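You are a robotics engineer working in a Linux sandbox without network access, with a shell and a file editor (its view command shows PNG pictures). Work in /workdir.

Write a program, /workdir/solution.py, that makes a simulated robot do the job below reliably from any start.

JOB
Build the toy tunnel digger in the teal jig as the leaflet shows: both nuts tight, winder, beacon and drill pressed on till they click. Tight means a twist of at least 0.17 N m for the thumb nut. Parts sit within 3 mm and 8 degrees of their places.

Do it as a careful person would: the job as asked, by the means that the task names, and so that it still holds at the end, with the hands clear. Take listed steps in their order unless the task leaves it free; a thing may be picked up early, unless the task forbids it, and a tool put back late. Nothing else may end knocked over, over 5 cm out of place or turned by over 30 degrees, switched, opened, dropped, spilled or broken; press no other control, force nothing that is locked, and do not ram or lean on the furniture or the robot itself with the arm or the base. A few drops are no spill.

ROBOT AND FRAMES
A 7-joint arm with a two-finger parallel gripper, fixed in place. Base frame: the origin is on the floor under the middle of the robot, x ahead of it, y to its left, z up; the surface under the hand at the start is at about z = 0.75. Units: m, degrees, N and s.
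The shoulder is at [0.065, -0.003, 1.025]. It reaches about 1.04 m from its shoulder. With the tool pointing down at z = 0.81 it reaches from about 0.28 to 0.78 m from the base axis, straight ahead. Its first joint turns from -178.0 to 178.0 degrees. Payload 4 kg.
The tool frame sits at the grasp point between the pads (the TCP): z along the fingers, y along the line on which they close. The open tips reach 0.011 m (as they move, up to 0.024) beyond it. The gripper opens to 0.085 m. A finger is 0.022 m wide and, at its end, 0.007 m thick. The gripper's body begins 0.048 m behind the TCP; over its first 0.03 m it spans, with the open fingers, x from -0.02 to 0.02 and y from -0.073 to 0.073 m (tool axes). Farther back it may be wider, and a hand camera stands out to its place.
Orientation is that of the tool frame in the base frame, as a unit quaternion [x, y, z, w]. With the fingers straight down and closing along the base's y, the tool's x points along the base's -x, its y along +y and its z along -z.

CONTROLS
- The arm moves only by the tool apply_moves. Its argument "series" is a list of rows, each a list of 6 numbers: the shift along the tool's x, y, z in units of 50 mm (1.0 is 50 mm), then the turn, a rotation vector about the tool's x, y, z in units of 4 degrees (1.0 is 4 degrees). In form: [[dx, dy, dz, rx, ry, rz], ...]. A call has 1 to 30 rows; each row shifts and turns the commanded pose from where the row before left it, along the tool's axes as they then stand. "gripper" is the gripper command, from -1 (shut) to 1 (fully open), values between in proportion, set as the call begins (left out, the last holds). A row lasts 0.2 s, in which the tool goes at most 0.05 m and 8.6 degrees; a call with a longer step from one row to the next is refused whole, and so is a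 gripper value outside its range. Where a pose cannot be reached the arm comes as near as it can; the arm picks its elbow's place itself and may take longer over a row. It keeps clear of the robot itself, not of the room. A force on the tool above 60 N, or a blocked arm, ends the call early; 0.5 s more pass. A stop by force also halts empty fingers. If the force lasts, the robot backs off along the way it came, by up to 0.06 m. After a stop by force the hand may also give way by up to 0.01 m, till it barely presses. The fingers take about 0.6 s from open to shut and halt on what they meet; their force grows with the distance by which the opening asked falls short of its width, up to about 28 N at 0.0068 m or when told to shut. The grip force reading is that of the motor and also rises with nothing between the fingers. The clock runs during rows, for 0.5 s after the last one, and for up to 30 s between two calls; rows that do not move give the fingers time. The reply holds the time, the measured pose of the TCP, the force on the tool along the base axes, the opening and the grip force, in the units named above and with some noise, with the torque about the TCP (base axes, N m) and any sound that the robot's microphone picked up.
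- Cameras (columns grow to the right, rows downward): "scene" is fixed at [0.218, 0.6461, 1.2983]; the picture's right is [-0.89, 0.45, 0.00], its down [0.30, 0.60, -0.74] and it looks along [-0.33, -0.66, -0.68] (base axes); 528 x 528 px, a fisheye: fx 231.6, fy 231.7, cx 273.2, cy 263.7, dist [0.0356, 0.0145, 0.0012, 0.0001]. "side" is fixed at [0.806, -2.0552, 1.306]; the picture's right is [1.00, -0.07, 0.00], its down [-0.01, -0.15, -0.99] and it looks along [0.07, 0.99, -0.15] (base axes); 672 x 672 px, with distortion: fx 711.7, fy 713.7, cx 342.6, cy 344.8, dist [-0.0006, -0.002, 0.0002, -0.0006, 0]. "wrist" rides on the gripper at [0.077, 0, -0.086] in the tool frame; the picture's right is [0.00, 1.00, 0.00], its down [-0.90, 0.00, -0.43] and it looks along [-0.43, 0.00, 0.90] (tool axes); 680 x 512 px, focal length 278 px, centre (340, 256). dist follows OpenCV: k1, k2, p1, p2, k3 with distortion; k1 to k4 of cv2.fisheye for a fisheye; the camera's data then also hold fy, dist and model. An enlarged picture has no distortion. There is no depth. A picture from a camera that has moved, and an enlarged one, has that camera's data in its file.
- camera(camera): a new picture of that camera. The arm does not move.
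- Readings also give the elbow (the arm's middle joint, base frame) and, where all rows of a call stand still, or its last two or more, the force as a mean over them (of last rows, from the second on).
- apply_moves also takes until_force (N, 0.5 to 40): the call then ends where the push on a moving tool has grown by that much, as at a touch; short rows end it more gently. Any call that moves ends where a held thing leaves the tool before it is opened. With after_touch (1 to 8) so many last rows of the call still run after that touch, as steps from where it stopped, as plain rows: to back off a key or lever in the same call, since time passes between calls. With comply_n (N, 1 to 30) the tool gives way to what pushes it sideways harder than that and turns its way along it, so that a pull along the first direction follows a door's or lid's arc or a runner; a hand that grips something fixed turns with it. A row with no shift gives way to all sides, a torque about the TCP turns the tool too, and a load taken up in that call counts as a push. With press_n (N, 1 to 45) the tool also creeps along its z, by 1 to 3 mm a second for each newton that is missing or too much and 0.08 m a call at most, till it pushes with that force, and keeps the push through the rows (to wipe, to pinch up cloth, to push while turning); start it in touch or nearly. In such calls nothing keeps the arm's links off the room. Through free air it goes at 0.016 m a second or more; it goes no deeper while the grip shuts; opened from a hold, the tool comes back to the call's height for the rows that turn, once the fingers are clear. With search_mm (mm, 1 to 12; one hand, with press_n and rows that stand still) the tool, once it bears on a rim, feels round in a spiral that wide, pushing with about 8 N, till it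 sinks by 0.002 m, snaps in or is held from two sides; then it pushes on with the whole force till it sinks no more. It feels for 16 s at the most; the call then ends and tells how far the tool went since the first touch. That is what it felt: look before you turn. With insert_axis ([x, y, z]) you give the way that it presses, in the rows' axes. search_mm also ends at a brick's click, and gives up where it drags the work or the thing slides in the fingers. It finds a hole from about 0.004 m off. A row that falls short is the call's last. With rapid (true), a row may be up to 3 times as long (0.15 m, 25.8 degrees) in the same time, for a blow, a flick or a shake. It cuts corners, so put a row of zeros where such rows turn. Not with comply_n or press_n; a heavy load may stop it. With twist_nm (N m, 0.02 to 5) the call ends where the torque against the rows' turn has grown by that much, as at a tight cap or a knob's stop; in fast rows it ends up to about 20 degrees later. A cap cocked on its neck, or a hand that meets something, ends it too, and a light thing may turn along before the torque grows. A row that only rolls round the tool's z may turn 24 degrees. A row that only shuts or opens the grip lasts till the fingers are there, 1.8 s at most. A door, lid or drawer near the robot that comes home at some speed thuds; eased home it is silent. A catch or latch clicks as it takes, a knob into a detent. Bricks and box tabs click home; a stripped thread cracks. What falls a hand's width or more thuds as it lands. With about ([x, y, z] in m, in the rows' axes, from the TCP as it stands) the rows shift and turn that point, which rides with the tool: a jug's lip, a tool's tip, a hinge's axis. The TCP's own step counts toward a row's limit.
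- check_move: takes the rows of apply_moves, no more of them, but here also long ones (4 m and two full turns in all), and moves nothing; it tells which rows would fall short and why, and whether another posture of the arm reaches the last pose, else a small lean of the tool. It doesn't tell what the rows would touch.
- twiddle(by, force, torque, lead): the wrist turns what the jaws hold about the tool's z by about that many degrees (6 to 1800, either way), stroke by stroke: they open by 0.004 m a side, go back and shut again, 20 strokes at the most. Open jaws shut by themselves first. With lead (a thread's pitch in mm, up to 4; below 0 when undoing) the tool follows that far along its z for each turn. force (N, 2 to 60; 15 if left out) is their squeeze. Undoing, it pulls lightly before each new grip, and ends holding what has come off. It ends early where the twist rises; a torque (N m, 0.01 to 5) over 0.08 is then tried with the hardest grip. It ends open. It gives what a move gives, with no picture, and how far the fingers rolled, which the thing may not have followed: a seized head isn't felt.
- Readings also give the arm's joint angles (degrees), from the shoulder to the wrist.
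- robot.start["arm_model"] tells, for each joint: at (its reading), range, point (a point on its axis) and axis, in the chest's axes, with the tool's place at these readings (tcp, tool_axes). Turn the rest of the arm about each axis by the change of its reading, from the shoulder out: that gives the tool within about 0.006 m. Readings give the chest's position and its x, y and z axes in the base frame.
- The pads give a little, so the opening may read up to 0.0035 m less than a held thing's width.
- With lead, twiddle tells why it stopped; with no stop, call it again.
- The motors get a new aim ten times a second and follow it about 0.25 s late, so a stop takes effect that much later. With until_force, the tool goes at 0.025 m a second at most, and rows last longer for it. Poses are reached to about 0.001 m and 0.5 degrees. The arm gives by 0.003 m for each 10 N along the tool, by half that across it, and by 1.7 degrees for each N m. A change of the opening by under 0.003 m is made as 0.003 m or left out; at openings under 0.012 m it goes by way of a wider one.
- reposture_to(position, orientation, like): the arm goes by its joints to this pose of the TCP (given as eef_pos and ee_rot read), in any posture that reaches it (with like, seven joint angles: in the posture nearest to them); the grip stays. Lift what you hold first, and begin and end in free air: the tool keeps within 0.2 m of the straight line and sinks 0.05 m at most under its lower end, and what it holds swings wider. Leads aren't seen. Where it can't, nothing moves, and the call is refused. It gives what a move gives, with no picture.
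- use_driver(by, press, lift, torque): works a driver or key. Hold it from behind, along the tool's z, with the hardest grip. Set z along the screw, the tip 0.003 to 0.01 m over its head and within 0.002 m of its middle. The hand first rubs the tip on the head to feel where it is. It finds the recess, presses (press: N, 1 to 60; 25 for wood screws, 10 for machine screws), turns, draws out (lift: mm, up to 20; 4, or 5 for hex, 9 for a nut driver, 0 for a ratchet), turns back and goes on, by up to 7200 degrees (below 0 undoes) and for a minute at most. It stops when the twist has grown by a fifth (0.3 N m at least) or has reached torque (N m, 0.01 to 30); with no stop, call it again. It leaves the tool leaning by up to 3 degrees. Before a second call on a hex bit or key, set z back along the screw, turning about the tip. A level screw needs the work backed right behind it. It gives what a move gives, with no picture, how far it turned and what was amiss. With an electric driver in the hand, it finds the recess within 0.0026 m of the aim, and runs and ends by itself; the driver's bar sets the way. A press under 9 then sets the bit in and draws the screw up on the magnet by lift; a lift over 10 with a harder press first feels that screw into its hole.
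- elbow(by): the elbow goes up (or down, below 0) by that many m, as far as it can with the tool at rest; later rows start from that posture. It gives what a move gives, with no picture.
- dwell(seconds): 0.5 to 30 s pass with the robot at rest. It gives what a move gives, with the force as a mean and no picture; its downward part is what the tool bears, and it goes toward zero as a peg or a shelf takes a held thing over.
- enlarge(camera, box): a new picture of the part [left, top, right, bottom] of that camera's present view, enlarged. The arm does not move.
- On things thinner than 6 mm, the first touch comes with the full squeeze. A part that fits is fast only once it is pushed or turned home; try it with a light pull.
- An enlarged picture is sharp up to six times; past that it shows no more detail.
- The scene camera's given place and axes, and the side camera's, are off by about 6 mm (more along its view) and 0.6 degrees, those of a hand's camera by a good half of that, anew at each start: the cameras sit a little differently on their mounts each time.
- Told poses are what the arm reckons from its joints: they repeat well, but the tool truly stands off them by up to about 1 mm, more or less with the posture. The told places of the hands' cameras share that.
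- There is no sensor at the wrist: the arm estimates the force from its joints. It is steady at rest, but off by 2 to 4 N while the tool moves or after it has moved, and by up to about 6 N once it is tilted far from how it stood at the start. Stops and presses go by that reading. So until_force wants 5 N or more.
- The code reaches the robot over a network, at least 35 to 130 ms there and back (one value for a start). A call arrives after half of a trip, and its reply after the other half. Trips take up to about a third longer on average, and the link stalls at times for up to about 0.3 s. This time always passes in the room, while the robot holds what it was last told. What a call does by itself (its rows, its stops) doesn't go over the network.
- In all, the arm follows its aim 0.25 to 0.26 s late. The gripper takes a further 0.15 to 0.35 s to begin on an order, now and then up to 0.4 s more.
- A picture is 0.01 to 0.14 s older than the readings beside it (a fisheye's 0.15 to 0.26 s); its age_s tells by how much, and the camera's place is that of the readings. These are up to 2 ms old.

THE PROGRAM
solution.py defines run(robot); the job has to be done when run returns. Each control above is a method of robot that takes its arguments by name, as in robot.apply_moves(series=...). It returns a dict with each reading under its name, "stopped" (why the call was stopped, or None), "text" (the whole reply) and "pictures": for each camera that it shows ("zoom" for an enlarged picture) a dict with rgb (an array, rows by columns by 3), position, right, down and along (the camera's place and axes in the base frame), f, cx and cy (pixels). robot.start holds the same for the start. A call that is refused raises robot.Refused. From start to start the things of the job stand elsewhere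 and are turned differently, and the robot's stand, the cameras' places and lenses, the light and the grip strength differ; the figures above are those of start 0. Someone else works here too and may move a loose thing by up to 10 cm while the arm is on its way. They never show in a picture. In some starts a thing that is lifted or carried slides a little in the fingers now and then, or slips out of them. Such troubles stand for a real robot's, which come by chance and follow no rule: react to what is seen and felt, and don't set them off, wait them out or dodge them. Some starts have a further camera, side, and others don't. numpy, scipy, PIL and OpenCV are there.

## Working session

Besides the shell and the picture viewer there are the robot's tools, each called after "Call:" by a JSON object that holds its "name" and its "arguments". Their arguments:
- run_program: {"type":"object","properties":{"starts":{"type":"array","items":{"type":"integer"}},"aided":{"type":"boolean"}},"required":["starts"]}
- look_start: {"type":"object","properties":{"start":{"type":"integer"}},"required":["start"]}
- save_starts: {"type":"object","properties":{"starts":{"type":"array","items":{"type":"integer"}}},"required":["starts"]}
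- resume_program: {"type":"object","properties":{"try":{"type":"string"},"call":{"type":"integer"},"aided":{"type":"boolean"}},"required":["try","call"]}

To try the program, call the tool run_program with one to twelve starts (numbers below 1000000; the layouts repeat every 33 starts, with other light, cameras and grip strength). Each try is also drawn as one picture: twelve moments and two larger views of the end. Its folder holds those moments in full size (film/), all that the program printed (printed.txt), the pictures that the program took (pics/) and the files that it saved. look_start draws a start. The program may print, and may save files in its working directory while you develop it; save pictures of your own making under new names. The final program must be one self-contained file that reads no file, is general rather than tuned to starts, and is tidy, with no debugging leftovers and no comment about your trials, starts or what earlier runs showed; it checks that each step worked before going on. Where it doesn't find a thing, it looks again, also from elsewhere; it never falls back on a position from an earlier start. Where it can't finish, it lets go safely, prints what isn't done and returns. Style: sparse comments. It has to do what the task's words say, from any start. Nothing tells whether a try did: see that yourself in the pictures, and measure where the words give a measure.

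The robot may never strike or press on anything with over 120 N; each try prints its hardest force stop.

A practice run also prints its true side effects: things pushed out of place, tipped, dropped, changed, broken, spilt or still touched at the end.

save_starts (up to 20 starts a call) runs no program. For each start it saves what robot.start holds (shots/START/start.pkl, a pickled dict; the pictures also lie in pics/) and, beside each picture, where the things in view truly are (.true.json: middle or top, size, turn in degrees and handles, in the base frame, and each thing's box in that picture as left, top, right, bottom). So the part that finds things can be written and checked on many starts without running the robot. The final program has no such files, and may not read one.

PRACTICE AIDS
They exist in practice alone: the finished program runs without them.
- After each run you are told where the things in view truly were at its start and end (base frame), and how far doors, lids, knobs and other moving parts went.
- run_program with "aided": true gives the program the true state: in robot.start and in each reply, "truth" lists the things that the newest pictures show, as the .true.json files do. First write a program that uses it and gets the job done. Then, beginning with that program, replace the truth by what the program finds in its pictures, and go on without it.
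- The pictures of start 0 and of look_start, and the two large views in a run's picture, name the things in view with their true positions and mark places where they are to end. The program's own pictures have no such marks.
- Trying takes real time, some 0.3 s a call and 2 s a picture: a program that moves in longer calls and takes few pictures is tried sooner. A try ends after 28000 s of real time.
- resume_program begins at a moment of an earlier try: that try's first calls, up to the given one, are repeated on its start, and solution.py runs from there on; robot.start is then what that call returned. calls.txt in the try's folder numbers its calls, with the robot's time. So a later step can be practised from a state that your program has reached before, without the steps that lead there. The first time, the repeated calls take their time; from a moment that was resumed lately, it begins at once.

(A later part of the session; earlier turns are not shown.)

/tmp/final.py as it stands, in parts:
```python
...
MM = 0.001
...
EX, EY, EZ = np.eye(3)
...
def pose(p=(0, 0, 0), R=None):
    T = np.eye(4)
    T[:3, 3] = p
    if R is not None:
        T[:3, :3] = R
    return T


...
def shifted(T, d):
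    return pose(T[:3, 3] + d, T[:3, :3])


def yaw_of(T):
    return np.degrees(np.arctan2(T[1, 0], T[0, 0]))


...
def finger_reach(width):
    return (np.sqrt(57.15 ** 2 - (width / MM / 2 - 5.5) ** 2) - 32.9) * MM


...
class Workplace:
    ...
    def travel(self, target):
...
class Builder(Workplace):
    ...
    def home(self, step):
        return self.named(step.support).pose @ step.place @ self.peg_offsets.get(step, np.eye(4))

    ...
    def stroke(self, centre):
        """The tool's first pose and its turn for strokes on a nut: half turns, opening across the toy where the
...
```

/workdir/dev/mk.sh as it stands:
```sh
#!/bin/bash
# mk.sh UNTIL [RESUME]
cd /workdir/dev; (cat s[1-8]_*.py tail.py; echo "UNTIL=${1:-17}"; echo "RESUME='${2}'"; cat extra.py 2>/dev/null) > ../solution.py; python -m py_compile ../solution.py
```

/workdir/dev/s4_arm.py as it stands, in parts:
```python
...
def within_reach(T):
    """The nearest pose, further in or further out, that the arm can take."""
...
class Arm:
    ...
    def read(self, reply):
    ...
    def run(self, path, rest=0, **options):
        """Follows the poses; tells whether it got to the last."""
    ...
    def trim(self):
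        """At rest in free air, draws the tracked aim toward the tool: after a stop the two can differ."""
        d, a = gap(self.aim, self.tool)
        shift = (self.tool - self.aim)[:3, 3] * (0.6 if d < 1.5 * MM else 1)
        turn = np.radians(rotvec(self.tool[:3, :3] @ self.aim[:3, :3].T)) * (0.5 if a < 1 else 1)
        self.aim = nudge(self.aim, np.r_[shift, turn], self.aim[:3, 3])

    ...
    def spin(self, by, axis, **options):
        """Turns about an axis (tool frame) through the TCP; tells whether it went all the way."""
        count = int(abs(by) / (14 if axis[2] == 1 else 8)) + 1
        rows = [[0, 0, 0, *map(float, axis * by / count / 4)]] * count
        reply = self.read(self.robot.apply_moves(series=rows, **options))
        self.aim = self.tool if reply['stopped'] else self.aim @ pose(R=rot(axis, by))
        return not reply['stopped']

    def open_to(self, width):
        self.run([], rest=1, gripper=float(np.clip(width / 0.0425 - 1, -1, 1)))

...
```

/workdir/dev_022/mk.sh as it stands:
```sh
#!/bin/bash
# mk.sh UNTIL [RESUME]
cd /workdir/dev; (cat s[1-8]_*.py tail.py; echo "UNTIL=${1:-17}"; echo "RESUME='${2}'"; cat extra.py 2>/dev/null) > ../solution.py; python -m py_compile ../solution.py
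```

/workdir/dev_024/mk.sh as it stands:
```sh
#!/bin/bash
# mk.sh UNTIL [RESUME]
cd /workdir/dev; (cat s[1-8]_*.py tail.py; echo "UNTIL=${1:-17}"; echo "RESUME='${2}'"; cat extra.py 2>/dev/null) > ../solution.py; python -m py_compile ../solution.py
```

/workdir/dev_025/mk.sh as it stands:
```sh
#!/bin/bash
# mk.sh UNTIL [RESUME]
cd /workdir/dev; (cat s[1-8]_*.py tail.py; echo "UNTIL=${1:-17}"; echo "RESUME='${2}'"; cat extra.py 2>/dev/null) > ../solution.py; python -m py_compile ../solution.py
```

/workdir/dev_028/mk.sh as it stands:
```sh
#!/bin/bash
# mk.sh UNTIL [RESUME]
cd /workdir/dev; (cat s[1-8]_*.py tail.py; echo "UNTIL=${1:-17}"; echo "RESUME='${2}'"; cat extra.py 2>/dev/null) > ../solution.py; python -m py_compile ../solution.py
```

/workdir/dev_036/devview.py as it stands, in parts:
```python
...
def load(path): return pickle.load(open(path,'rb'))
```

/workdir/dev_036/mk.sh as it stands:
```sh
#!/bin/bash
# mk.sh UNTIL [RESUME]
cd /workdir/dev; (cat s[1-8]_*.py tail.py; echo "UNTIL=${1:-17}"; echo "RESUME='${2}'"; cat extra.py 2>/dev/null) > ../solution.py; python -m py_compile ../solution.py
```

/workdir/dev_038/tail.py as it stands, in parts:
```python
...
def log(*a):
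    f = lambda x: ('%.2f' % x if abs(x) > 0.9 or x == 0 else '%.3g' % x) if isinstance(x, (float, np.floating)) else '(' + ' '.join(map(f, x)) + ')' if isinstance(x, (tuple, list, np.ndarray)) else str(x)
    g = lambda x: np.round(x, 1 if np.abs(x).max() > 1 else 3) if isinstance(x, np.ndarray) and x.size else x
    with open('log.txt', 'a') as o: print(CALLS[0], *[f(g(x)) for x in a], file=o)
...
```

Call:
{"name": "run_program", "arguments": {"starts": [70,71,72,73,74,75,76,77,78,79,80,81]}}

```text
start 70: the program ran to its end; ended at 992 s after 555 calls; force stops 0; side effects: none; picture: runs/039_start70/film.png
truly, at the start (base frame, m): black chassis middle [0.742, 0.511, 0.784], turned 6.0 degrees; wheel axle middle [0.521, 0.533, 0.777], turned -103.0 degrees; wheel axle middle [0.604, 0.384, 0.777], turned -86.0 degrees; white motor middle [0.438, 0.421, 0.782], turned -180.0 degrees; red gear middle [0.455, 0.333, 0.761], turned 134.0 degrees; blue gear middle [0.505, 0.263, 0.761], turned 173.0 degrees; green shaft middle [0.433, 0.222, 0.772], turned -23.0 degrees; yellow shell middle [0.451, -0.205, 0.77], turned 84.0 degrees; exhaust pipe middle [0.66, 0.073, 0.773], turned 59.0 degrees; exhaust pipe middle [0.445, -0.035, 0.773], turned -16.0 degrees; red seat middle [0.838, -0.066, 0.765], turned 117.0 degrees; orange cab middle [0.584, -0.275, 0.774], turned -118.0 degrees; thumb nut middle [0.543, 0.14, 0.757], turned 130.0 degrees; thumb nut middle [0.56, -0.144, 0.757], turned -167.0 degrees; blue beacon middle [0.84, -0.116, 0.76], turned 6.0 degrees; silver winder middle [0.647, -0.171, 0.766], turned 27.0 degrees
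truly, at the end (base frame, m): black chassis middle [0.626, 0.211, 0.812], turned -90.0 degrees; wheel axle middle [0.627, 0.145, 0.792], turned -89.0 degrees; wheel axle middle [0.625, 0.277, 0.792], turned -90.0 degrees; white motor middle [0.626, 0.251, 0.814], turned -90.0 degrees; red gear middle [0.626, 0.211, 0.809], turned 170.0 degrees; blue gear middle [0.626, 0.177, 0.809], turned -156.0 degrees; green shaft middle [0.626, 0.126, 0.816], turned 1.0 degrees; yellow shell middle [0.626, 0.211, 0.828], turned -90.0 degrees; exhaust pipe middle [0.645, 0.192, 0.857], turned 179.0 degrees; exhaust pipe middle [0.608, 0.193, 0.857], turned 75.0 degrees; red seat middle [0.626, 0.156, 0.849], turned -90.0 degrees; orange cab middle [0.627, 0.154, 0.858], turned 0.0 degrees; thumb nut middle [0.626, 0.211, 0.841], turned 179.0 degrees; thumb nut middle [0.626, 0.293, 0.841], turned -174.0 degrees; blue beacon middle [0.627, 0.154, 0.886], turned 7.0 degrees; silver winder middle [0.626, 0.251, 0.851], turned 91.0 degrees
left []

start 71: the program ran to its end; ended at 1065 s after 589 calls; force stops 0; side effects: none; picture: runs/039_start71/film.png
truly, at the start (base frame, m): black chassis middle [0.244, 0.68, 0.784], turned -48.0 degrees; wheel axle middle [0.117, 0.661, 0.777], turned -57.0 degrees; wheel axle middle [0.199, 0.557, 0.777], turned -12.0 degrees; white motor middle [0.01, 0.61, 0.782], turned -66.0 degrees; red gear middle [0.078, 0.528, 0.761], turned -123.0 degrees; blue gear middle [0.208, 0.405, 0.761], turned -107.0 degrees; green shaft middle [0.267, 0.45, 0.772], turned 28.0 degrees; yellow shell middle [0.642, 0.295, 0.77], turned -43.0 degrees; exhaust pipe middle [0.326, 0.344, 0.773], turned -129.0 degrees;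 exhaust pipe middle [0.474, 0.186, 0.773], turned -166.0 degrees; red seat middle [0.383, 0.307, 0.765], turned -160.0 degrees; orange cab middle [0.624, 0.178, 0.774], turned -33.0 degrees; thumb nut middle [0.532, 0.381, 0.757], turned -39.0 degrees; thumb nut middle [0.431, 0.328, 0.757], turned -161.0 degrees; blue beacon middle [0.441, 0.252, 0.76], turned -146.0 degrees; silver winder middle [0.735, 0.188, 0.766], turned -73.0 degrees
truly, at the end (base frame, m): black chassis middle [0.399, 0.485, 0.812], turned -44.0 degrees; wheel axle middle [0.447, 0.44, 0.792], turned -43.0 degrees; wheel axle middle [0.351, 0.53, 0.792], turned 137.0 degrees; white motor middle [0.371, 0.513, 0.814], turned -44.0 degrees; red gear middle [0.399, 0.486, 0.809], turned -86.0 degrees; blue gear middle [0.423, 0.463, 0.809], turned -86.0 degrees; green shaft middle [0.46, 0.426, 0.816], turned 54.0 degrees; yellow shell middle [0.399, 0.484, 0.828], turned -44.0 degrees; exhaust pipe middle [0.426, 0.484, 0.857], turned -40.0 degrees; exhaust pipe middle [0.4, 0.458, 0.857], turned -60.0 degrees; red seat middle [0.439, 0.446, 0.849], turned -43.0 degrees; orange cab middle [0.439, 0.446, 0.858], turned -44.0 degrees; thumb nut middle [0.34, 0.542, 0.841], turned -33.0 degrees; thumb nut middle [0.399, 0.485, 0.841], turned -99.0 degrees; blue beacon middle [0.439, 0.446, 0.886], turned -130.0 degrees; silver winder middle [0.371, 0.513, 0.851], turned 136.0 degrees
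left []

start 72: the program ran to its end; ended at 1060 s after 592 calls; force stops 0; side effects: none; picture: runs/039_start72/film.png
truly, at the start (base frame, m): black chassis middle [0.313, 0.624, 0.784], turned -42.0 degrees; wheel axle middle [0.207, 0.593, 0.777], turned -54.0 degrees; wheel axle middle [0.211, 0.471, 0.777], turned -53.0 degrees; white motor middle [0.135, 0.533, 0.782], turned -36.0 degrees; red gear middle [0.345, 0.351, 0.761], turned -8.0 degrees; blue gear middle [0.407, 0.304, 0.761], turned 24.0 degrees; green shaft middle [0.304, 0.299, 0.772], turned 44.0 degrees; yellow shell middle [0.676, 0.25, 0.77], turned -40.0 degrees; exhaust pipe middle [0.399, 0.239, 0.773], turned 118.0 degrees; exhaust pipe middle [0.591, 0.104, 0.773], turned -29.0 degrees; red seat middle [0.754, 0.3, 0.765], turned 133.0 degrees; orange cab middle [0.775, 0.077, 0.774], turned -167.0 degrees; thumb nut middle [0.691, 0.131, 0.757], turned 117.0 degrees; thumb nut middle [0.433, 0.206, 0.757], turned -88.0 degrees; blue beacon middle [0.714, 0.034, 0.76], turned 177.0 degrees; silver winder middle [0.593, 0.387, 0.766], turned -48.0 degrees
truly, at the end (base frame, m): black chassis middle [0.469, 0.414, 0.812], turned -46.0 degrees; wheel axle middle [0.517, 0.368, 0.792], turned 135.0 degrees; wheel axle middle [0.423, 0.462, 0.792], turned -45.0 degrees; white motor middle [0.442, 0.442, 0.814], turned -45.0 degrees; red gear middle [0.469, 0.414, 0.809], turned 49.0 degrees; blue gear middle [0.492, 0.391, 0.809], turned -62.0 degrees; green shaft middle [0.529, 0.353, 0.816], turned 48.0 degrees; yellow shell middle [0.47, 0.414, 0.828], turned -45.0 degrees; exhaust pipe middle [0.496, 0.413, 0.857], turned -153.0 degrees;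 exhaust pipe middle [0.469, 0.388, 0.857], turned -88.0 degrees; red seat middle [0.508, 0.374, 0.849], turned -46.0 degrees; orange cab middle [0.508, 0.375, 0.858], turned 135.0 degrees; thumb nut middle [0.412, 0.472, 0.841], turned 134.0 degrees; thumb nut middle [0.469, 0.414, 0.841], turned 41.0 degrees; blue beacon middle [0.508, 0.375, 0.886], turned -139.0 degrees; silver winder middle [0.442, 0.442, 0.851], turned 135.0 degrees
left []

start 73: the program ran to its end; ended at 1094 s after 620 calls; force stops 0; side effects: none; picture: runs/039_start73/film.png
truly, at the start (base frame, m): black chassis middle [0.273, 0.74, 0.784], turned -49.0 degrees; wheel axle middle [0.154, 0.71, 0.777], turned -54.0 degrees; wheel axle middle [0.226, 0.597, 0.777], turned -18.0 degrees; white motor middle [0.109, 0.602, 0.782], turned -165.0 degrees; red gear middle [0.152, 0.532, 0.761], turned -1.0 degrees; blue gear middle [0.38, 0.451, 0.761], turned 35.0 degrees; green shaft middle [0.285, 0.443, 0.772], turned 7.0 degrees; yellow shell middle [0.773, 0.339, 0.77], turned 50.0 degrees; exhaust pipe middle [0.525, 0.527, 0.773], turned 56.0 degrees; exhaust pipe middle [0.335, 0.37, 0.773], turned 59.0 degrees; red seat middle [0.436, 0.238, 0.765], turned 39.0 degrees; orange cab middle [0.735, 0.113, 0.774], turned 1.0 degrees; thumb nut middle [0.484, 0.271, 0.757], turned -28.0 degrees; thumb nut middle [0.433, 0.311, 0.757], turned -106.0 degrees; blue beacon middle [0.631, 0.167, 0.76], turned 42.0 degrees; silver winder middle [0.629, 0.356, 0.766], turned -119.0 degrees
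truly, at the end (base frame, m): black chassis middle [0.435, 0.52, 0.812], turned -44.0 degrees; wheel axle middle [0.484, 0.476, 0.792], turned -43.0 degrees; wheel axle middle [0.386, 0.565, 0.792], turned -43.0 degrees; white motor middle [0.406, 0.549, 0.814], turned -44.0 degrees; red gear middle [0.435, 0.521, 0.809], turned 54.0 degrees; blue gear middle [0.458, 0.498, 0.809], turned 68.0 degrees; green shaft middle [0.496, 0.462, 0.816], turned 49.0 degrees; yellow shell middle [0.434, 0.521, 0.828], turned -44.0 degrees; exhaust pipe middle [0.461, 0.522, 0.857], turned 117.0 degrees; exhaust pipe middle [0.435, 0.495, 0.857], turned 136.0 degrees; red seat middle [0.475, 0.482, 0.849], turned -44.0 degrees; orange cab middle [0.475, 0.483, 0.858], turned 46.0 degrees; thumb nut middle [0.375, 0.577, 0.841], turned -39.0 degrees; thumb nut middle [0.435, 0.52, 0.841], turned 6.0 degrees; blue beacon middle [0.475, 0.483, 0.886], turned 74.0 degrees; silver winder middle [0.406, 0.549, 0.851], turned -44.0 degrees
left []

start 74: the program ran to its end; ended at 1111 s after 600 calls; force stops 0; side effects: none; picture: runs/039_start74/film.png
truly, at the start (base frame, m): black chassis middle [0.239, 0.674, 0.784], turned -43.0 degrees; wheel axle middle [0.124, 0.643, 0.777], turned -39.0 degrees; wheel axle middle [0.194, 0.584, 0.777], turned -45.0 degrees; white motor middle [0.161, 0.48, 0.782], turned 88.0 degrees; red gear middle [0.051, 0.568, 0.761], turned -156.0 degrees; blue gear middle [0.259, 0.504, 0.761], turned -25.0 degrees; green shaft middle [0.267, 0.404, 0.772], turned 48.0 degrees; yellow shell middle [0.758, 0.341, 0.77], turned -102.0 degrees; exhaust pipe middle [0.345, 0.393, 0.773], turned -47.0 degrees; exhaust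 pipe middle [0.387, 0.342, 0.773], turned -2.0 degrees; red seat middle [0.546, 0.409, 0.765], turned -55.0 degrees; orange cab middle [0.502, 0.164, 0.774], turned 145.0 degrees; thumb nut middle [0.383, 0.261, 0.757], turned 51.0 degrees; thumb nut middle [0.305, 0.335, 0.757], turned -24.0 degrees; blue beacon middle [0.427, 0.323, 0.76], turned -64.0 degrees; silver winder middle [0.644, 0.157, 0.766], turned -169.0 degrees
truly, at the end (base frame, m): black chassis middle [0.399, 0.485, 0.812], turned -45.0 degrees; wheel axle middle [0.447, 0.439, 0.792], turned -44.0 degrees; wheel axle middle [0.352, 0.533, 0.792], turned -45.0 degrees; white motor middle [0.371, 0.513, 0.814], turned 135.0 degrees; red gear middle [0.399, 0.485, 0.809], turned -147.0 degrees; blue gear middle [0.423, 0.462, 0.809], turned 16.0 degrees; green shaft middle [0.46, 0.426, 0.816], turned 55.0 degrees; yellow shell middle [0.4, 0.486, 0.828], turned -45.0 degrees; exhaust pipe middle [0.426, 0.485, 0.857], turned 27.0 degrees; exhaust pipe middle [0.4, 0.459, 0.857], turned 90.0 degrees; red seat middle [0.44, 0.446, 0.849], turned -45.0 degrees; orange cab middle [0.44, 0.447, 0.858], turned 135.0 degrees; thumb nut middle [0.341, 0.543, 0.841], turned 27.0 degrees; thumb nut middle [0.399, 0.485, 0.841], turned 31.0 degrees; blue beacon middle [0.44, 0.447, 0.886], turned -33.0 degrees; silver winder middle [0.371, 0.513, 0.851], turned 135.0 degrees
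left []

start 75: the program ran to its end; ended at 1019 s after 567 calls; force stops 0; side effects: none; picture: runs/039_start75/film.png
truly, at the start (base frame, m): black chassis middle [0.245, 0.738, 0.784], turned -47.0 degrees; wheel axle middle [0.103, 0.713, 0.777], turned -53.0 degrees; wheel axle middle [0.181, 0.646, 0.777], turned -32.0 degrees; white motor middle [0.118, 0.552, 0.782], turned -45.0 degrees; red gear middle [0.055, 0.638, 0.761], turned -53.0 degrees; blue gear middle [0.215, 0.452, 0.761], turned 120.0 degrees; green shaft middle [0.224, 0.528, 0.772], turned 26.0 degrees; yellow shell middle [0.639, 0.372, 0.77], turned -42.0 degrees; exhaust pipe middle [0.397, 0.34, 0.773], turned 143.0 degrees; exhaust pipe middle [0.603, 0.184, 0.773], turned -27.0 degrees; red seat middle [0.666, 0.439, 0.765], turned 171.0 degrees; orange cab middle [0.483, 0.241, 0.774], turned -68.0 degrees; thumb nut middle [0.335, 0.411, 0.757], turned -43.0 degrees; thumb nut middle [0.457, 0.608, 0.757], turned -145.0 degrees; blue beacon middle [0.345, 0.332, 0.76], turned 119.0 degrees; silver winder middle [0.673, 0.197, 0.766], turned -116.0 degrees
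truly, at the end (base frame, m): black chassis middle [0.399, 0.555, 0.812], turned -43.0 degrees; wheel axle middle [0.448, 0.511, 0.792], turned -43.0 degrees; wheel axle middle [0.35, 0.6, 0.792], turned -42.0 degrees; white motor middle [0.371, 0.583, 0.814], turned -43.0 degrees; red gear middle [0.399, 0.556, 0.809], turned -25.0 degrees; blue gear middle [0.423, 0.533, 0.809], turned 146.0 degrees; green shaft middle [0.461, 0.497, 0.816], turned 50.0 degrees; yellow shell middle [0.399, 0.555, 0.828], turned -44.0 degrees; exhaust pipe middle [0.426, 0.555, 0.857], turned -113.0 degrees; exhaust pipe middle [0.401, 0.528, 0.857], turned 96.0 degrees; red seat middle [0.44, 0.517, 0.849], turned -44.0 degrees; orange cab middle [0.44, 0.517, 0.858], turned -44.0 degrees; thumb nut middle [0.399, 0.555, 0.841], turned 10.0 degrees; thumb nut middle [0.34, 0.612, 0.841], turned -139.0 degrees; blue beacon middle [0.44, 0.517, 0.886], turned 120.0 degrees; silver winder middle [0.371, 0.583, 0.851], turned -43.0 degrees
left []

start 76: the program ran to its end; ended at 1027 s after 563 calls; force stops 0; side effects: none; picture: runs/039_start76/film.png
truly, at the start (base frame, m): black chassis middle [0.501, 0.575, 0.784], turned 9.0 degrees; wheel axle middle [0.36, 0.485, 0.777], turned -62.0 degrees; wheel axle middle [0.392, 0.379, 0.777], turned -37.0 degrees; white motor middle [0.236, 0.388, 0.782], turned -57.0 degrees; red gear middle [0.334, 0.319, 0.761], turned 125.0 degrees; blue gear middle [0.432, 0.274, 0.761], turned -2.0 degrees; green shaft middle [0.504, 0.207, 0.772], turned 54.0 degrees; yellow shell middle [0.817, 0.12, 0.77], turned -48.0 degrees; exhaust pipe middle [0.595, 0.199, 0.773], turned -138.0 degrees; exhaust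 pipe middle [0.667, -0.051, 0.773], turned -135.0 degrees; red seat middle [0.504, 0.109, 0.765], turned -26.0 degrees; orange cab middle [0.908, 0.161, 0.774], turned -95.0 degrees; thumb nut middle [0.551, 0.135, 0.757], turned -85.0 degrees; thumb nut middle [0.688, 0.153, 0.757], turned -2.0 degrees; blue beacon middle [0.769, -0.106, 0.76], turned 106.0 degrees; silver winder middle [0.62, 0.103, 0.766], turned -82.0 degrees
truly, at the end (base frame, m): black chassis middle [0.611, 0.273, 0.812], turned -44.0 degrees; wheel axle middle [0.659, 0.228, 0.792], turned 136.0 degrees; wheel axle middle [0.564, 0.32, 0.792], turned -44.0 degrees; white motor middle [0.583, 0.301, 0.814], turned 136.0 degrees; red gear middle [0.611, 0.273, 0.809], turned 52.0 degrees; blue gear middle [0.635, 0.25, 0.809], turned -61.0 degrees; green shaft middle [0.672, 0.213, 0.816], turned 48.0 degrees; yellow shell middle [0.611, 0.273, 0.828], turned -45.0 degrees; exhaust pipe middle [0.637, 0.273, 0.857], turned 145.0 degrees; exhaust pipe middle [0.611, 0.247, 0.857], turned 178.0 degrees; red seat middle [0.651, 0.234, 0.849], turned -45.0 degrees; orange cab middle [0.651, 0.234, 0.858], turned 45.0 degrees; thumb nut middle [0.552, 0.33, 0.841], turned -70.0 degrees; thumb nut middle [0.611, 0.273, 0.841], turned 175.0 degrees; blue beacon middle [0.651, 0.234, 0.886], turned 135.0 degrees; silver winder middle [0.583, 0.301, 0.851], turned 135.0 degrees
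left []

start 77: the program ran to its end; ended at 1025 s after 593 calls; force stops 0; side effects: none; picture: runs/039_start77/film.png
truly, at the start (base frame, m): black chassis middle [0.394, 0.646, 0.784], turned 33.0 degrees; wheel axle middle [0.237, 0.498, 0.777], turned -47.0 degrees; wheel axle middle [0.291, 0.389, 0.777], turned -24.0 degrees; white motor middle [0.171, 0.443, 0.782], turned 46.0 degrees; red gear middle [0.396, 0.503, 0.761], turned -35.0 degrees; blue gear middle [0.407, 0.337, 0.761], turned 98.0 degrees; green shaft middle [0.364, 0.29, 0.772], turned 65.0 degrees; yellow shell middle [0.887, 0.196, 0.77], turned -122.0 degrees; exhaust pipe middle [0.796, 0.106, 0.773], turned 69.0 degrees; exhaust pipe middle [0.765, -0.109, 0.773], turned -78.0 degrees; red seat middle [0.738, -0.053, 0.765], turned -122.0 degrees; orange cab middle [0.887, -0.017, 0.774], turned 56.0 degrees; thumb nut middle [0.572, 0.11, 0.757], turned -79.0 degrees; thumb nut middle [0.731, 0.024, 0.757], turned 28.0 degrees; blue beacon middle [0.55, 0.057, 0.76], turned 6.0 degrees; silver winder middle [0.539, 0.191, 0.766], turned -150.0 degrees
truly, at the end (base frame, m): black chassis middle [0.54, 0.343, 0.812], turned -45.0 degrees; wheel axle middle [0.587, 0.297, 0.792], turned 136.0 degrees; wheel axle middle [0.493, 0.39, 0.792], turned -45.0 degrees; white motor middle [0.511, 0.372, 0.814], turned -45.0 degrees; red gear middle [0.54, 0.344, 0.809], turned -106.0 degrees; blue gear middle [0.564, 0.321, 0.809], turned 42.0 degrees; green shaft middle [0.602, 0.284, 0.816], turned 58.0 degrees; yellow shell middle [0.54, 0.343, 0.828], turned -45.0 degrees; exhaust pipe middle [0.567, 0.343, 0.857], turned -170.0 degrees; exhaust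 pipe middle [0.54, 0.316, 0.857], turned 72.0 degrees; red seat middle [0.579, 0.304, 0.849], turned -44.0 degrees; orange cab middle [0.58, 0.304, 0.858], turned 136.0 degrees; thumb nut middle [0.54, 0.343, 0.841], turned -161.0 degrees; thumb nut middle [0.482, 0.401, 0.841], turned 54.0 degrees; blue beacon middle [0.58, 0.304, 0.886], turned 37.0 degrees; silver winder middle [0.511, 0.372, 0.851], turned 136.0 degrees
left []

start 78: the program ran to its end; ended at 1056 s after 571 calls; force stops 0; side effects: none; picture: runs/039_start78/film.png
truly, at the start (base frame, m): black chassis middle [0.292, 0.722, 0.784], turned 142.0 degrees; wheel axle middle [0.113, 0.655, 0.777], turned -30.0 degrees; wheel axle middle [0.256, 0.617, 0.777], turned -43.0 degrees; white motor middle [0.184, 0.567, 0.782], turned 179.0 degrees; red gear middle [0.202, 0.481, 0.761], turned 25.0 degrees; blue gear middle [0.389, 0.456, 0.761], turned 102.0 degrees; green shaft middle [0.276, 0.494, 0.772], turned 48.0 degrees; yellow shell middle [0.75, 0.339, 0.77], turned 149.0 degrees; exhaust pipe middle [0.464, 0.373, 0.773], turned -28.0 degrees; exhaust pipe middle [0.559, 0.493, 0.773], turned -177.0 degrees; red seat middle [0.616, 0.18, 0.765], turned 110.0 degrees; orange cab middle [0.746, 0.176, 0.774], turned 127.0 degrees; thumb nut middle [0.464, 0.28, 0.757], turned -121.0 degrees; thumb nut middle [0.533, 0.226, 0.757], turned 14.0 degrees; blue beacon middle [0.653, 0.218, 0.76], turned -46.0 degrees; silver winder middle [0.407, 0.385, 0.766], turned 97.0 degrees
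truly, at the end (base frame, m): black chassis middle [0.434, 0.52, 0.812], turned -44.0 degrees; wheel axle middle [0.482, 0.475, 0.792], turned -43.0 degrees; wheel axle middle [0.386, 0.565, 0.792], turned -43.0 degrees; white motor middle [0.406, 0.547, 0.814], turned -44.0 degrees; red gear middle [0.434, 0.521, 0.809], turned 77.0 degrees; blue gear middle [0.458, 0.498, 0.809], turned 146.0 degrees; green shaft middle [0.496, 0.46, 0.816], turned 48.0 degrees; yellow shell middle [0.434, 0.519, 0.828], turned -44.0 degrees; exhaust pipe middle [0.435, 0.493, 0.857], turned 63.0 degrees; exhaust pipe middle [0.461, 0.52, 0.857], turned 154.0 degrees; red seat middle [0.474, 0.48, 0.849], turned -44.0 degrees; orange cab middle [0.474, 0.481, 0.858], turned -134.0 degrees; thumb nut middle [0.434, 0.52, 0.841], turned -39.0 degrees; thumb nut middle [0.375, 0.577, 0.841], turned 8.0 degrees; blue beacon middle [0.474, 0.481, 0.886], turned -16.0 degrees; silver winder middle [0.406, 0.547, 0.851], turned 136.0 degrees
left []

start 79: the program ran to its end; ended at 1038 s after 576 calls; force stops 0; side effects: none; picture: runs/039_start79/film.png
truly, at the start (base frame, m): black chassis middle [0.224, 0.637, 0.784], turned 140.0 degrees; wheel axle middle [0.064, 0.619, 0.777], turned -33.0 degrees; wheel axle middle [0.136, 0.545, 0.777], turned -42.0 degrees; white motor middle [0.041, 0.514, 0.782], turned 94.0 degrees; red gear middle [0.284, 0.41, 0.761], turned -112.0 degrees; blue gear middle [0.193, 0.775, 0.761], turned -83.0 degrees; green shaft middle [0.2, 0.413, 0.772], turned 39.0 degrees; yellow shell middle [0.583, 0.287, 0.77], turned -45.0 degrees; exhaust pipe middle [0.358, 0.308, 0.773], turned -156.0 degrees; exhaust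 pipe middle [0.586, 0.18, 0.773], turned 151.0 degrees; red seat middle [0.489, 0.365, 0.765], turned -144.0 degrees; orange cab middle [0.369, 0.233, 0.774], turned -43.0 degrees; thumb nut middle [0.3, 0.334, 0.757], turned 116.0 degrees; thumb nut middle [0.231, 0.297, 0.757], turned 54.0 degrees; blue beacon middle [0.695, 0.322, 0.76], turned 13.0 degrees; silver winder middle [0.609, 0.041, 0.766], turned -24.0 degrees
truly, at the end (base frame, m): black chassis middle [0.364, 0.45, 0.812], turned -45.0 degrees; wheel axle middle [0.412, 0.405, 0.792], turned -44.0 degrees; wheel axle middle [0.318, 0.498, 0.792], turned -45.0 degrees; white motor middle [0.336, 0.479, 0.814], turned 135.0 degrees; red gear middle [0.364, 0.45, 0.809], turned -66.0 degrees; green shaft middle [0.425, 0.39, 0.816], turned 48.0 degrees; yellow shell middle [0.364, 0.451, 0.828], turned -45.0 degrees; exhaust pipe middle [0.391, 0.451, 0.857], turned -66.0 degrees; exhaust pipe middle [0.365, 0.424, 0.857], turned -88.0 degrees; red seat middle [0.405, 0.412, 0.849], turned -45.0 degrees; orange cab middle [0.405, 0.412, 0.858], turned -45.0 degrees; thumb nut middle [0.364, 0.45, 0.841], turned 164.0 degrees; thumb nut middle [0.306, 0.508, 0.841], turned 17.0 degrees; blue beacon middle [0.405, 0.412, 0.886], turned 14.0 degrees; silver winder middle [0.336, 0.479, 0.851], turned 136.0 degrees; brown drill middle [0.473, 0.343, 0.814], turned -136.0 degrees
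left []

start 80: the program ran to its end; ended at 1045 s after 576 calls; force stops 0; side effects: none; picture: runs/039_start80/film.png
truly, at the start (base frame, m): black chassis middle [0.435, 0.588, 0.784], turned -109.0 degrees; wheel axle middle [0.29, 0.458, 0.777], turned -54.0 degrees; wheel axle middle [0.427, 0.386, 0.777], turned -44.0 degrees; white motor middle [0.24, 0.386, 0.782], turned 149.0 degrees; red gear middle [0.348, 0.191, 0.761], turned 39.0 degrees; blue gear middle [0.471, 0.173, 0.761], turned -19.0 degrees; green shaft middle [0.405, 0.247, 0.772], turned 31.0 degrees; yellow shell middle [0.898, 0.115, 0.77], turned 126.0 degrees; exhaust pipe middle [0.564, -0.012, 0.773], turned 8.0 degrees; exhaust pipe middle [0.545, 0.075, 0.773], turned 77.0 degrees; red seat middle [0.711, -0.046, 0.765], turned 155.0 degrees; orange cab middle [0.705, -0.129, 0.774], turned -130.0 degrees; thumb nut middle [0.518, 0.112, 0.757], turned -146.0 degrees; thumb nut middle [0.707, 0.198, 0.757], turned 107.0 degrees; blue beacon middle [0.763, -0.021, 0.76], turned -176.0 degrees; silver winder middle [0.752, 0.121, 0.766], turned -85.0 degrees
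truly, at the end (base frame, m): black chassis middle [0.54, 0.273, 0.812], turned -44.0 degrees; wheel axle middle [0.587, 0.226, 0.792], turned 137.0 degrees; wheel axle middle [0.493, 0.319, 0.792], turned 137.0 degrees; white motor middle [0.512, 0.3, 0.814], turned -45.0 degrees; red gear middle [0.541, 0.273, 0.809], turned -26.0 degrees; blue gear middle [0.564, 0.25, 0.809], turned -60.0 degrees; green shaft middle [0.601, 0.214, 0.816], turned 48.0 degrees; yellow shell middle [0.54, 0.273, 0.828], turned -44.0 degrees; exhaust pipe middle [0.54, 0.246, 0.857], turned -45.0 degrees; exhaust pipe middle [0.567, 0.273, 0.857], turned 18.0 degrees; red seat middle [0.579, 0.234, 0.849], turned -44.0 degrees; orange cab middle [0.58, 0.233, 0.858], turned -135.0 degrees; thumb nut middle [0.54, 0.273, 0.841], turned 156.0 degrees; thumb nut middle [0.482, 0.33, 0.841], turned 128.0 degrees; blue beacon middle [0.58, 0.233, 0.886], turned -145.0 degrees; silver winder middle [0.512, 0.3, 0.851], turned 136.0 degrees
left []

start 81: the program ran to its end; ended at 995 s after 577 calls; force stops 0; side effects: none; picture: runs/039_start81/film.png
truly, at the start (base frame, m): black chassis middle [0.335, 0.675, 0.784], turned -45.0 degrees; wheel axle middle [0.194, 0.691, 0.777], turned -44.0 degrees; wheel axle middle [0.333, 0.54, 0.777], turned -38.0 degrees; white motor middle [0.281, 0.457, 0.782], turned -110.0 degrees; red gear middle [0.167, 0.535, 0.761], turned -42.0 degrees; blue gear middle [0.11, 0.62, 0.761], turned -95.0 degrees; green shaft middle [0.357, 0.393, 0.772], turned 49.0 degrees; yellow shell middle [0.691, 0.312, 0.77], turned -38.0 degrees; exhaust pipe middle [0.799, 0.144, 0.773], turned 42.0 degrees; exhaust pipe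 middle [0.626, 0.421, 0.773], turned 30.0 degrees; red seat middle [0.768, 0.396, 0.765], turned -69.0 degrees; orange cab middle [0.4, 0.281, 0.774], turned 136.0 degrees; thumb nut middle [0.484, 0.337, 0.757], turned 91.0 degrees; thumb nut middle [0.451, 0.222, 0.757], turned -22.0 degrees; blue beacon middle [0.786, 0.194, 0.76], turned -5.0 degrees; silver winder middle [0.541, 0.194, 0.766], turned 71.0 degrees
truly, at the end (base frame, m): black chassis middle [0.47, 0.484, 0.812], turned -43.0 degrees; wheel axle middle [0.519, 0.44, 0.792], turned -42.0 degrees; wheel axle middle [0.421, 0.529, 0.792], turned -43.0 degrees; white motor middle [0.441, 0.512, 0.814], turned -43.0 degrees; red gear middle [0.47, 0.484, 0.809], turned 11.0 degrees; blue gear middle [0.494, 0.462, 0.809], turned 173.0 degrees; green shaft middle [0.533, 0.426, 0.816], turned 50.0 degrees; yellow shell middle [0.47, 0.484, 0.828], turned -43.0 degrees; exhaust pipe middle [0.471, 0.458, 0.857], turned -15.0 degrees; exhaust pipe middle [0.497, 0.485, 0.857], turned -43.0 degrees; red seat middle [0.511, 0.447, 0.849], turned -42.0 degrees; orange cab middle [0.511, 0.447, 0.858], turned 137.0 degrees; thumb nut middle [0.47, 0.484, 0.841], turned 158.0 degrees; thumb nut middle [0.41, 0.541, 0.841], turned -28.0 degrees; blue beacon middle [0.511, 0.447, 0.886], turned 42.0 degrees; silver winder middle [0.441, 0.512, 0.851], turned 137.0 degrees
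left []
```

```bash
cd /workdir/runs; ls 039_start79 | grep -v '^v0\|^state' ; for d in 039_*; do echo $d $(grep -c 'heard: snap' $d/replies.txt) snaps, $(grep -E 'TROUBLE|DROPPED|NOT SEATED|MISSED|UNBLOCK|CAUGHT|HEMMED|search|wiggled|not gripped' $d/log.txt | cut -d' ' -f2-6 | cut -c1-40 | tr '\n' ';'); done; grep -h ' stroke ' 039_start7[09]/log.txt | cut -c1-200 | head -20
```

```text
calls.txt
cam.pkl
film
film.png
log.txt
pics
printed.txt
replies.txt
solution.py
039_start70 3 snaps,
039_start71 3 snaps, search red gear 1 ((0.39;TROUBLE the axle slipped out;DROPPED axle (0.065 -0.035 0.144);search axle 1 ((0.02 (-43.60;search red gear 1 ((0.33;
039_start72 3 snaps, TROUBLE the nut slipped out;DROPPED nut (0.119 -0.171 0.089);search nut 1 ((0.45 (-2.30;
039_start73 3 snaps, TROUBLE the axle slipped out;DROPPED axle (-0.202 -0.08 0.107);search axle 1 ((0.59 (-53.69;TROUBLE the nut slipped out;DROPPED nut (0.112 -0.113 0.075);search nut 1 ((0.38 (2.03;search nut 1 ((0.43 (-36.86;TROUBLE the seat slipped out;DROPPED seat (0.145 -0.121 0.084);search seat 1 ((0.62 (-9.27;TROUBLE the cab slipped out;DROPPED cab (0.283 -0.038 0.099);search cab 1 ((0.46 (37.41;
039_start74 3 snaps, TROUBLE the chassis slipped out;DROPPED chassis (-0.098 0.015 0.112);search chassis 1 ((0.53 (-27.99;TROUBLE the winder slipped out;DROPPED winder (0.405 -0.06 0.062);search winder 1 ((0.5 (20.92;
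039_start75 3 snaps, HEMMED nut;
039_start76 3 snaps,
039_start77 3 snaps,
039_start78 3 snaps, wiggled (-0.6 1.20;
039_start79 3 snaps, TROUBLE the chassis slipped out;DROPPED chassis (-0.211 0.03 0.094);search chassis 1 ((0.63 (2.31;not gripped (0.00578 0.59) 0.0308;TROUBLE the seat was not;
039_start80 3 snaps, TROUBLE the winder slipped out;DROPPED winder (0.189 0.032 0.09);search winder 1 ((0.39 (31.83;
039_start81 3 snaps, TROUBLE the seat slipped out;DROPPED seat (0.28 0.027 0.062);search seat 1 ((0.57 (14.37;
264 stroke 180 178.00 h 0.206 at (-0.058 -0.124 -0.749) w 23.60 F (-0.8 0.3 0.7) (-0.08 -0.21 -0.05) () stopped in row 13: the torque grew by the amount asked; the commanded pose is now the measured o
270 stroke 180 13.43 h 0.168 at (0.643 -0.025 -0.449) w 23.90 F (0.00 -1.40 1.70) (0.17 0.01 -0.1) () stopped in row 2: the torque grew by the amount asked; the commanded pose is now the measured one
276 stroke 180 17.44 h 0.12 at (-0.458 -0.124 -0.149) w 23.60 F (-2.50 1.10 1.20) (-0.08 -0.35 -0.11) () stopped in row 3: the torque grew by the amount asked; the commanded pose is now the measured o
282 stroke 180 22.79 h 0.0565 at (0.843 0.175 0.051) w 24.30 F (-0.7 1.00 1.80) (-0.21 -0.16 -0.09) () stopped in row 3: the torque grew by the amount asked; the commanded pose is now the measured one
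380 stroke 180 13.34 h 0.163 at (0.227 -0.798 -0.349) w 24.30 F (-2.60 0.9 3.90) (-0.04 -0.02 -0.14) () stopped in row 3: the torque grew by the amount asked; the commanded pose is now the measured on
386 stroke 180 11.55 h 0.131 at (0.429 0.702 -0.849) w 23.60 F (-4.10 1.50 2.30) (-0.13 -0.22 -0.15) () stopped in row 3: the torque grew by the amount asked; the commanded pose is now the measured on
392 stroke 180 15.38 h 0.0881 at (0.00 1.50 -0.3) w 23.90 F (-1.70 1.30 0.7) (-0.19 -0.34 -0.05) () stopped in row 3: the torque grew by the amount asked; the commanded pose is now the measured one
298 stroke 180 41.18 h 0.0856 at (-0.396 -0.436 -0.807) w 24.00 F (0.2 -0.5 3.40) (-0.01 -0.05 -0.17) () stopped in row 4: the torque grew by the amount asked; the commanded pose is now the measured o
304 stroke 180 8.48 h 0.062 at (1.50 -0.8 0.1) w 24.00 F (-1.40 -1.70 1.90) (0.32 -0.11 -0.1) () stopped in row 2: the torque grew by the amount asked; the commanded pose is now the measured one
310 stroke 180 11.04 h 0.0314 at (0.735 -0.012 -0.107) w 24.30 F (0.2 -1.50 2.20) (0.15 0.16 0.00) () stopped in row 3: the torque grew by the amount asked; the commanded pose is now the measured one
391 stroke 180 33.87 h 1.61 at (0.4 -0.3 -1.40) w 24.80 F (-1.10 -0.4 1.40) (-0.07 0.03 -0.05) () stopped in row 3: the torque grew by the amount asked; the commanded pose is now the measured one
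409 stroke 180 153.30 h 0.18 at (0.139 -0.205 -0.207) w 24.80 F (-1.60 -3.50 2.00) (0.18 0.00 -0.27) () stopped in row 12: the torque grew by the amount asked; the commanded pose is now the measured o
415 stroke 180 44.02 h 0.0578 at (0.775 -0.841 -0.507) w 24.00 F (-1.80 -1.80 3.00) (-0.08 0.07 -0.39) () stopped in row 5: the torque grew by the amount asked; the commanded pose is now the measured 
421 stroke 180 13.92 h 0.0191 at (0.422 0.785 -0.207) w 24.00 F (-2.10 -1.40 2.90) (0.09 -0.12 -0.02) () stopped in row 3: the torque grew by the amount asked; the commanded pose is now the measured o
427 stroke 180 16.49 h 0.00 at (0.99 0.361 -0.207) w 24.30 F (-1.70 -0.3 2.70) (-0.1 0.00 -0.16) () stopped in row 3: the torque grew by the amount asked; the commanded pose is now the measured one
```

View /workdir/runs/039_start79/film.png

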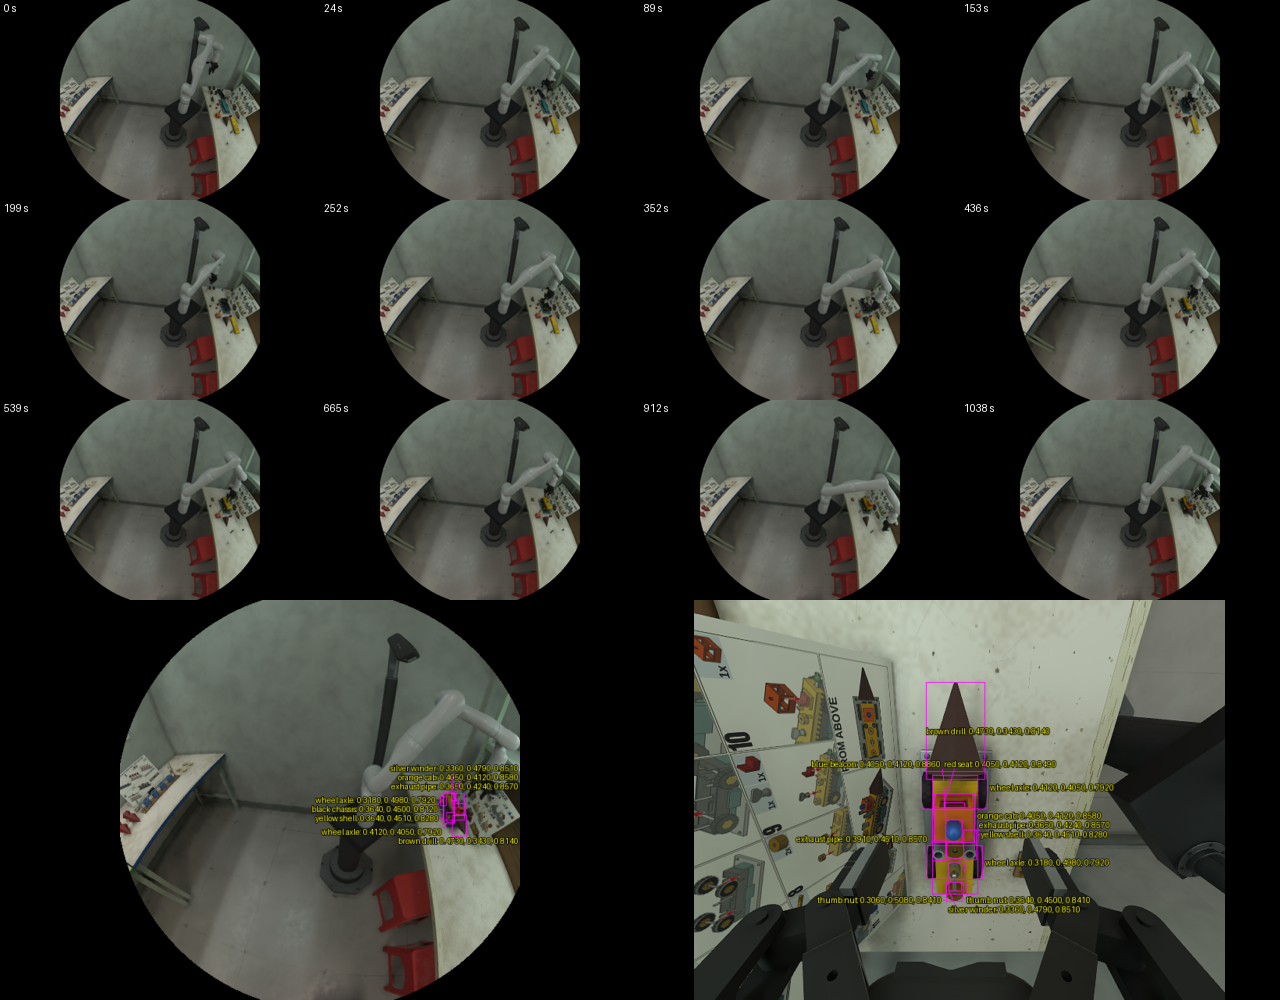

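```bash
cd /workdir/dev; cat > extra.py <<'E'
def hook(w):
    arm = w.arm
    for nut in [t for t in w.fitted if t.name == 'nut']:
        step = w.fitted[nut]
        first, span = w.stroke(np.r_[nut.pose[:2, 3], w.home(step)[2, 3] + 9 * MM + finger_reach(0.0248)])
        arm.open_to(0.036)
        w.travel(within_reach(shifted(first, 0.02 * EZ)))
        arm.trim(); arm.run([shifted(first, z * EZ) for z in (0.006, 0.003, 0)], rest=2)
        def tell(tag):
            r = arm.read(arm.robot.dwell(seconds=1.0)); tq = r['torque'][2]; yaw = yaw_of(arm.tool)
            r = arm.robot.camera(camera='wrist')
            tr = r.get('truth'); tr = tr if isinstance(tr, list) else tr.get('things', tr)
            ns = [t for t in tr if 'nut' in str(t.get('name', t))]
            log(tag, 'tq', tq, 'tool', yaw, [{k: v for k, v in t.items() if 'turn' in k or 'mid' in k or 'twist' in k} for t in ns])
        tell('open'); arm.open_to(0); tell('shut')
        for k in range(9):
            arm.spin(1.0, EZ); tell('turn %d' % (k + 1))
        arm.open_to(0.036); tell('open')
        arm.run([shifted(arm.aim, 0.009 * EZ), within_reach(shifted(arm.aim, 0.035 * EZ))], rest=2)
E
python - <<'E'
import pickle
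for s in (70,79): print(pickle.load(open(f'/workdir/runs/039_start{s}/state10.pkl','rb'))['calls'])
E
./mk.sh 10 /workdir/runs/039_start70/state10.pkl; mv extra.py extra_twist.py
```

```text
395
430
```

Call:
{"name": "resume_program", "arguments": {"try": "039_start70", "call": 395, "aided": true}}

```text
start 70: the program ran to its end; ended at 792 s after 79 calls; force stops 0; side effects: none; picture: runs/040_start70/film.png
truly, at the start (base frame, m): black chassis middle [0.742, 0.511, 0.784], turned 6.0 degrees; wheel axle middle [0.521, 0.533, 0.777], turned -103.0 degrees; wheel axle middle [0.604, 0.384, 0.777], turned -86.0 degrees; white motor middle [0.438, 0.421, 0.782], turned -180.0 degrees; red gear middle [0.455, 0.333, 0.761], turned 134.0 degrees; blue gear middle [0.505, 0.263, 0.761], turned 173.0 degrees; green shaft middle [0.433, 0.222, 0.772], turned -23.0 degrees; yellow shell middle [0.451, -0.205, 0.77], turned 84.0 degrees; exhaust pipe middle [0.66, 0.073, 0.773], turned 59.0 degrees; exhaust pipe middle [0.445, -0.035, 0.773], turned -16.0 degrees; red seat middle [0.838, -0.066, 0.765], turned 117.0 degrees; orange cab middle [0.584, -0.275, 0.774], turned -118.0 degrees; thumb nut middle [0.543, 0.14, 0.757], turned 130.0 degrees; thumb nut middle [0.56, -0.144, 0.757], turned -167.0 degrees; blue beacon middle [0.84, -0.116, 0.76], turned 6.0 degrees; silver winder middle [0.647, -0.171, 0.766], turned 27.0 degrees
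truly, at the end (base frame, m): black chassis middle [0.625, 0.21, 0.812], turned -91.0 degrees; wheel axle middle [0.624, 0.144, 0.792], turned -90.0 degrees; wheel axle middle [0.625, 0.276, 0.792], turned -91.0 degrees; white motor middle [0.626, 0.25, 0.814], turned -91.0 degrees; red gear middle [0.625, 0.21, 0.809], turned 169.0 degrees; blue gear middle [0.625, 0.176, 0.809], turned -157.0 degrees; green shaft middle [0.623, 0.123, 0.816], turned -1.0 degrees; yellow shell middle [0.625, 0.21, 0.828], turned -91.0 degrees; exhaust pipe middle [0.66, 0.073, 0.773], turned 59.0 degrees; exhaust pipe middle [0.445, -0.035, 0.773], turned -16.0 degrees; red seat middle [0.838, -0.066, 0.765], turned 117.0 degrees; orange cab middle [0.584, -0.275, 0.774], turned -118.0 degrees; thumb nut middle [0.625, 0.21, 0.841], turned 177.0 degrees; thumb nut middle [0.626, 0.292, 0.841], turned -175.0 degrees; blue beacon middle [0.84, -0.116, 0.76], turned 6.0 degrees; silver winder middle [0.647, -0.171, 0.766], turned 27.0 degrees
left ['winder', 'seat', 'cab', 'beacon', 'pipe', 'pipe', 'drill']
```

```bash
cd /workdir/runs; cut -c1-220 040_start70/log.txt; grep -c crack 039_*/replies.txt | tr '\n' ' '
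```

```text
400 open tq 0.1 tool 89.68 ({} {})
403 shut tq 0.1 tool 89.68 ({} {})
406 turn 1 tq 0.12 tool 89.11 ({} {})
409 turn 2 tq 0.16 tool 88.30 ({} {})
412 turn 3 tq 0.21 tool 87.41 ({} {})
415 turn 4 tq 0.21 tool 86.27 ({} {})
418 turn 5 tq 0.24 tool 85.38 ({} {})
421 turn 6 tq 0.21 tool 84.09 ({} {})
424 turn 7 tq 0.23 tool 83.35 ({} {})
427 turn 8 tq 0.22 tool 81.97 ({} {})
430 turn 9 tq 0.24 tool 81.24 ({} {})
433 open tq 0.09 tool 81.08 ({} {})
439 open tq 0.1 tool 90.00 ({} {})
442 shut tq 0.04 tool 89.51 ({} {})
445 turn 1 tq 0.13 tool 89.03 ({} {})
448 turn 2 tq 0.13 tool 88.22 ({} {})
451 turn 3 tq 0.11 tool 87.08 ({} {})
454 turn 4 tq 0.1 tool 86.11 ({} {})
457 turn 5 tq 0.07 tool 85.06 ({} {})
460 turn 6 tq 0.05 tool 84.00 ({} {})
463 turn 7 tq -0.01 tool 83.03 ({} {})
466 turn 8 tq 0.04 tool 81.89 ({} {})
469 turn 9 tq -0.09 tool 80.83 ({} {})
472 open tq -0.08 tool 80.83 ({} {})
039_start70/replies.txt:0 039_start71/replies.txt:0 039_start72/replies.txt:0 039_start73/replies.txt:0 039_start74/replies.txt:0 039_start75/replies.txt:0 039_start76/replies.txt:0 039_start77/replies.txt:0 039_start78/replies.txt:0 039_start79/replies.txt:0 039_start80/replies.txt:0 039_start81/replies.txt:0 
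```

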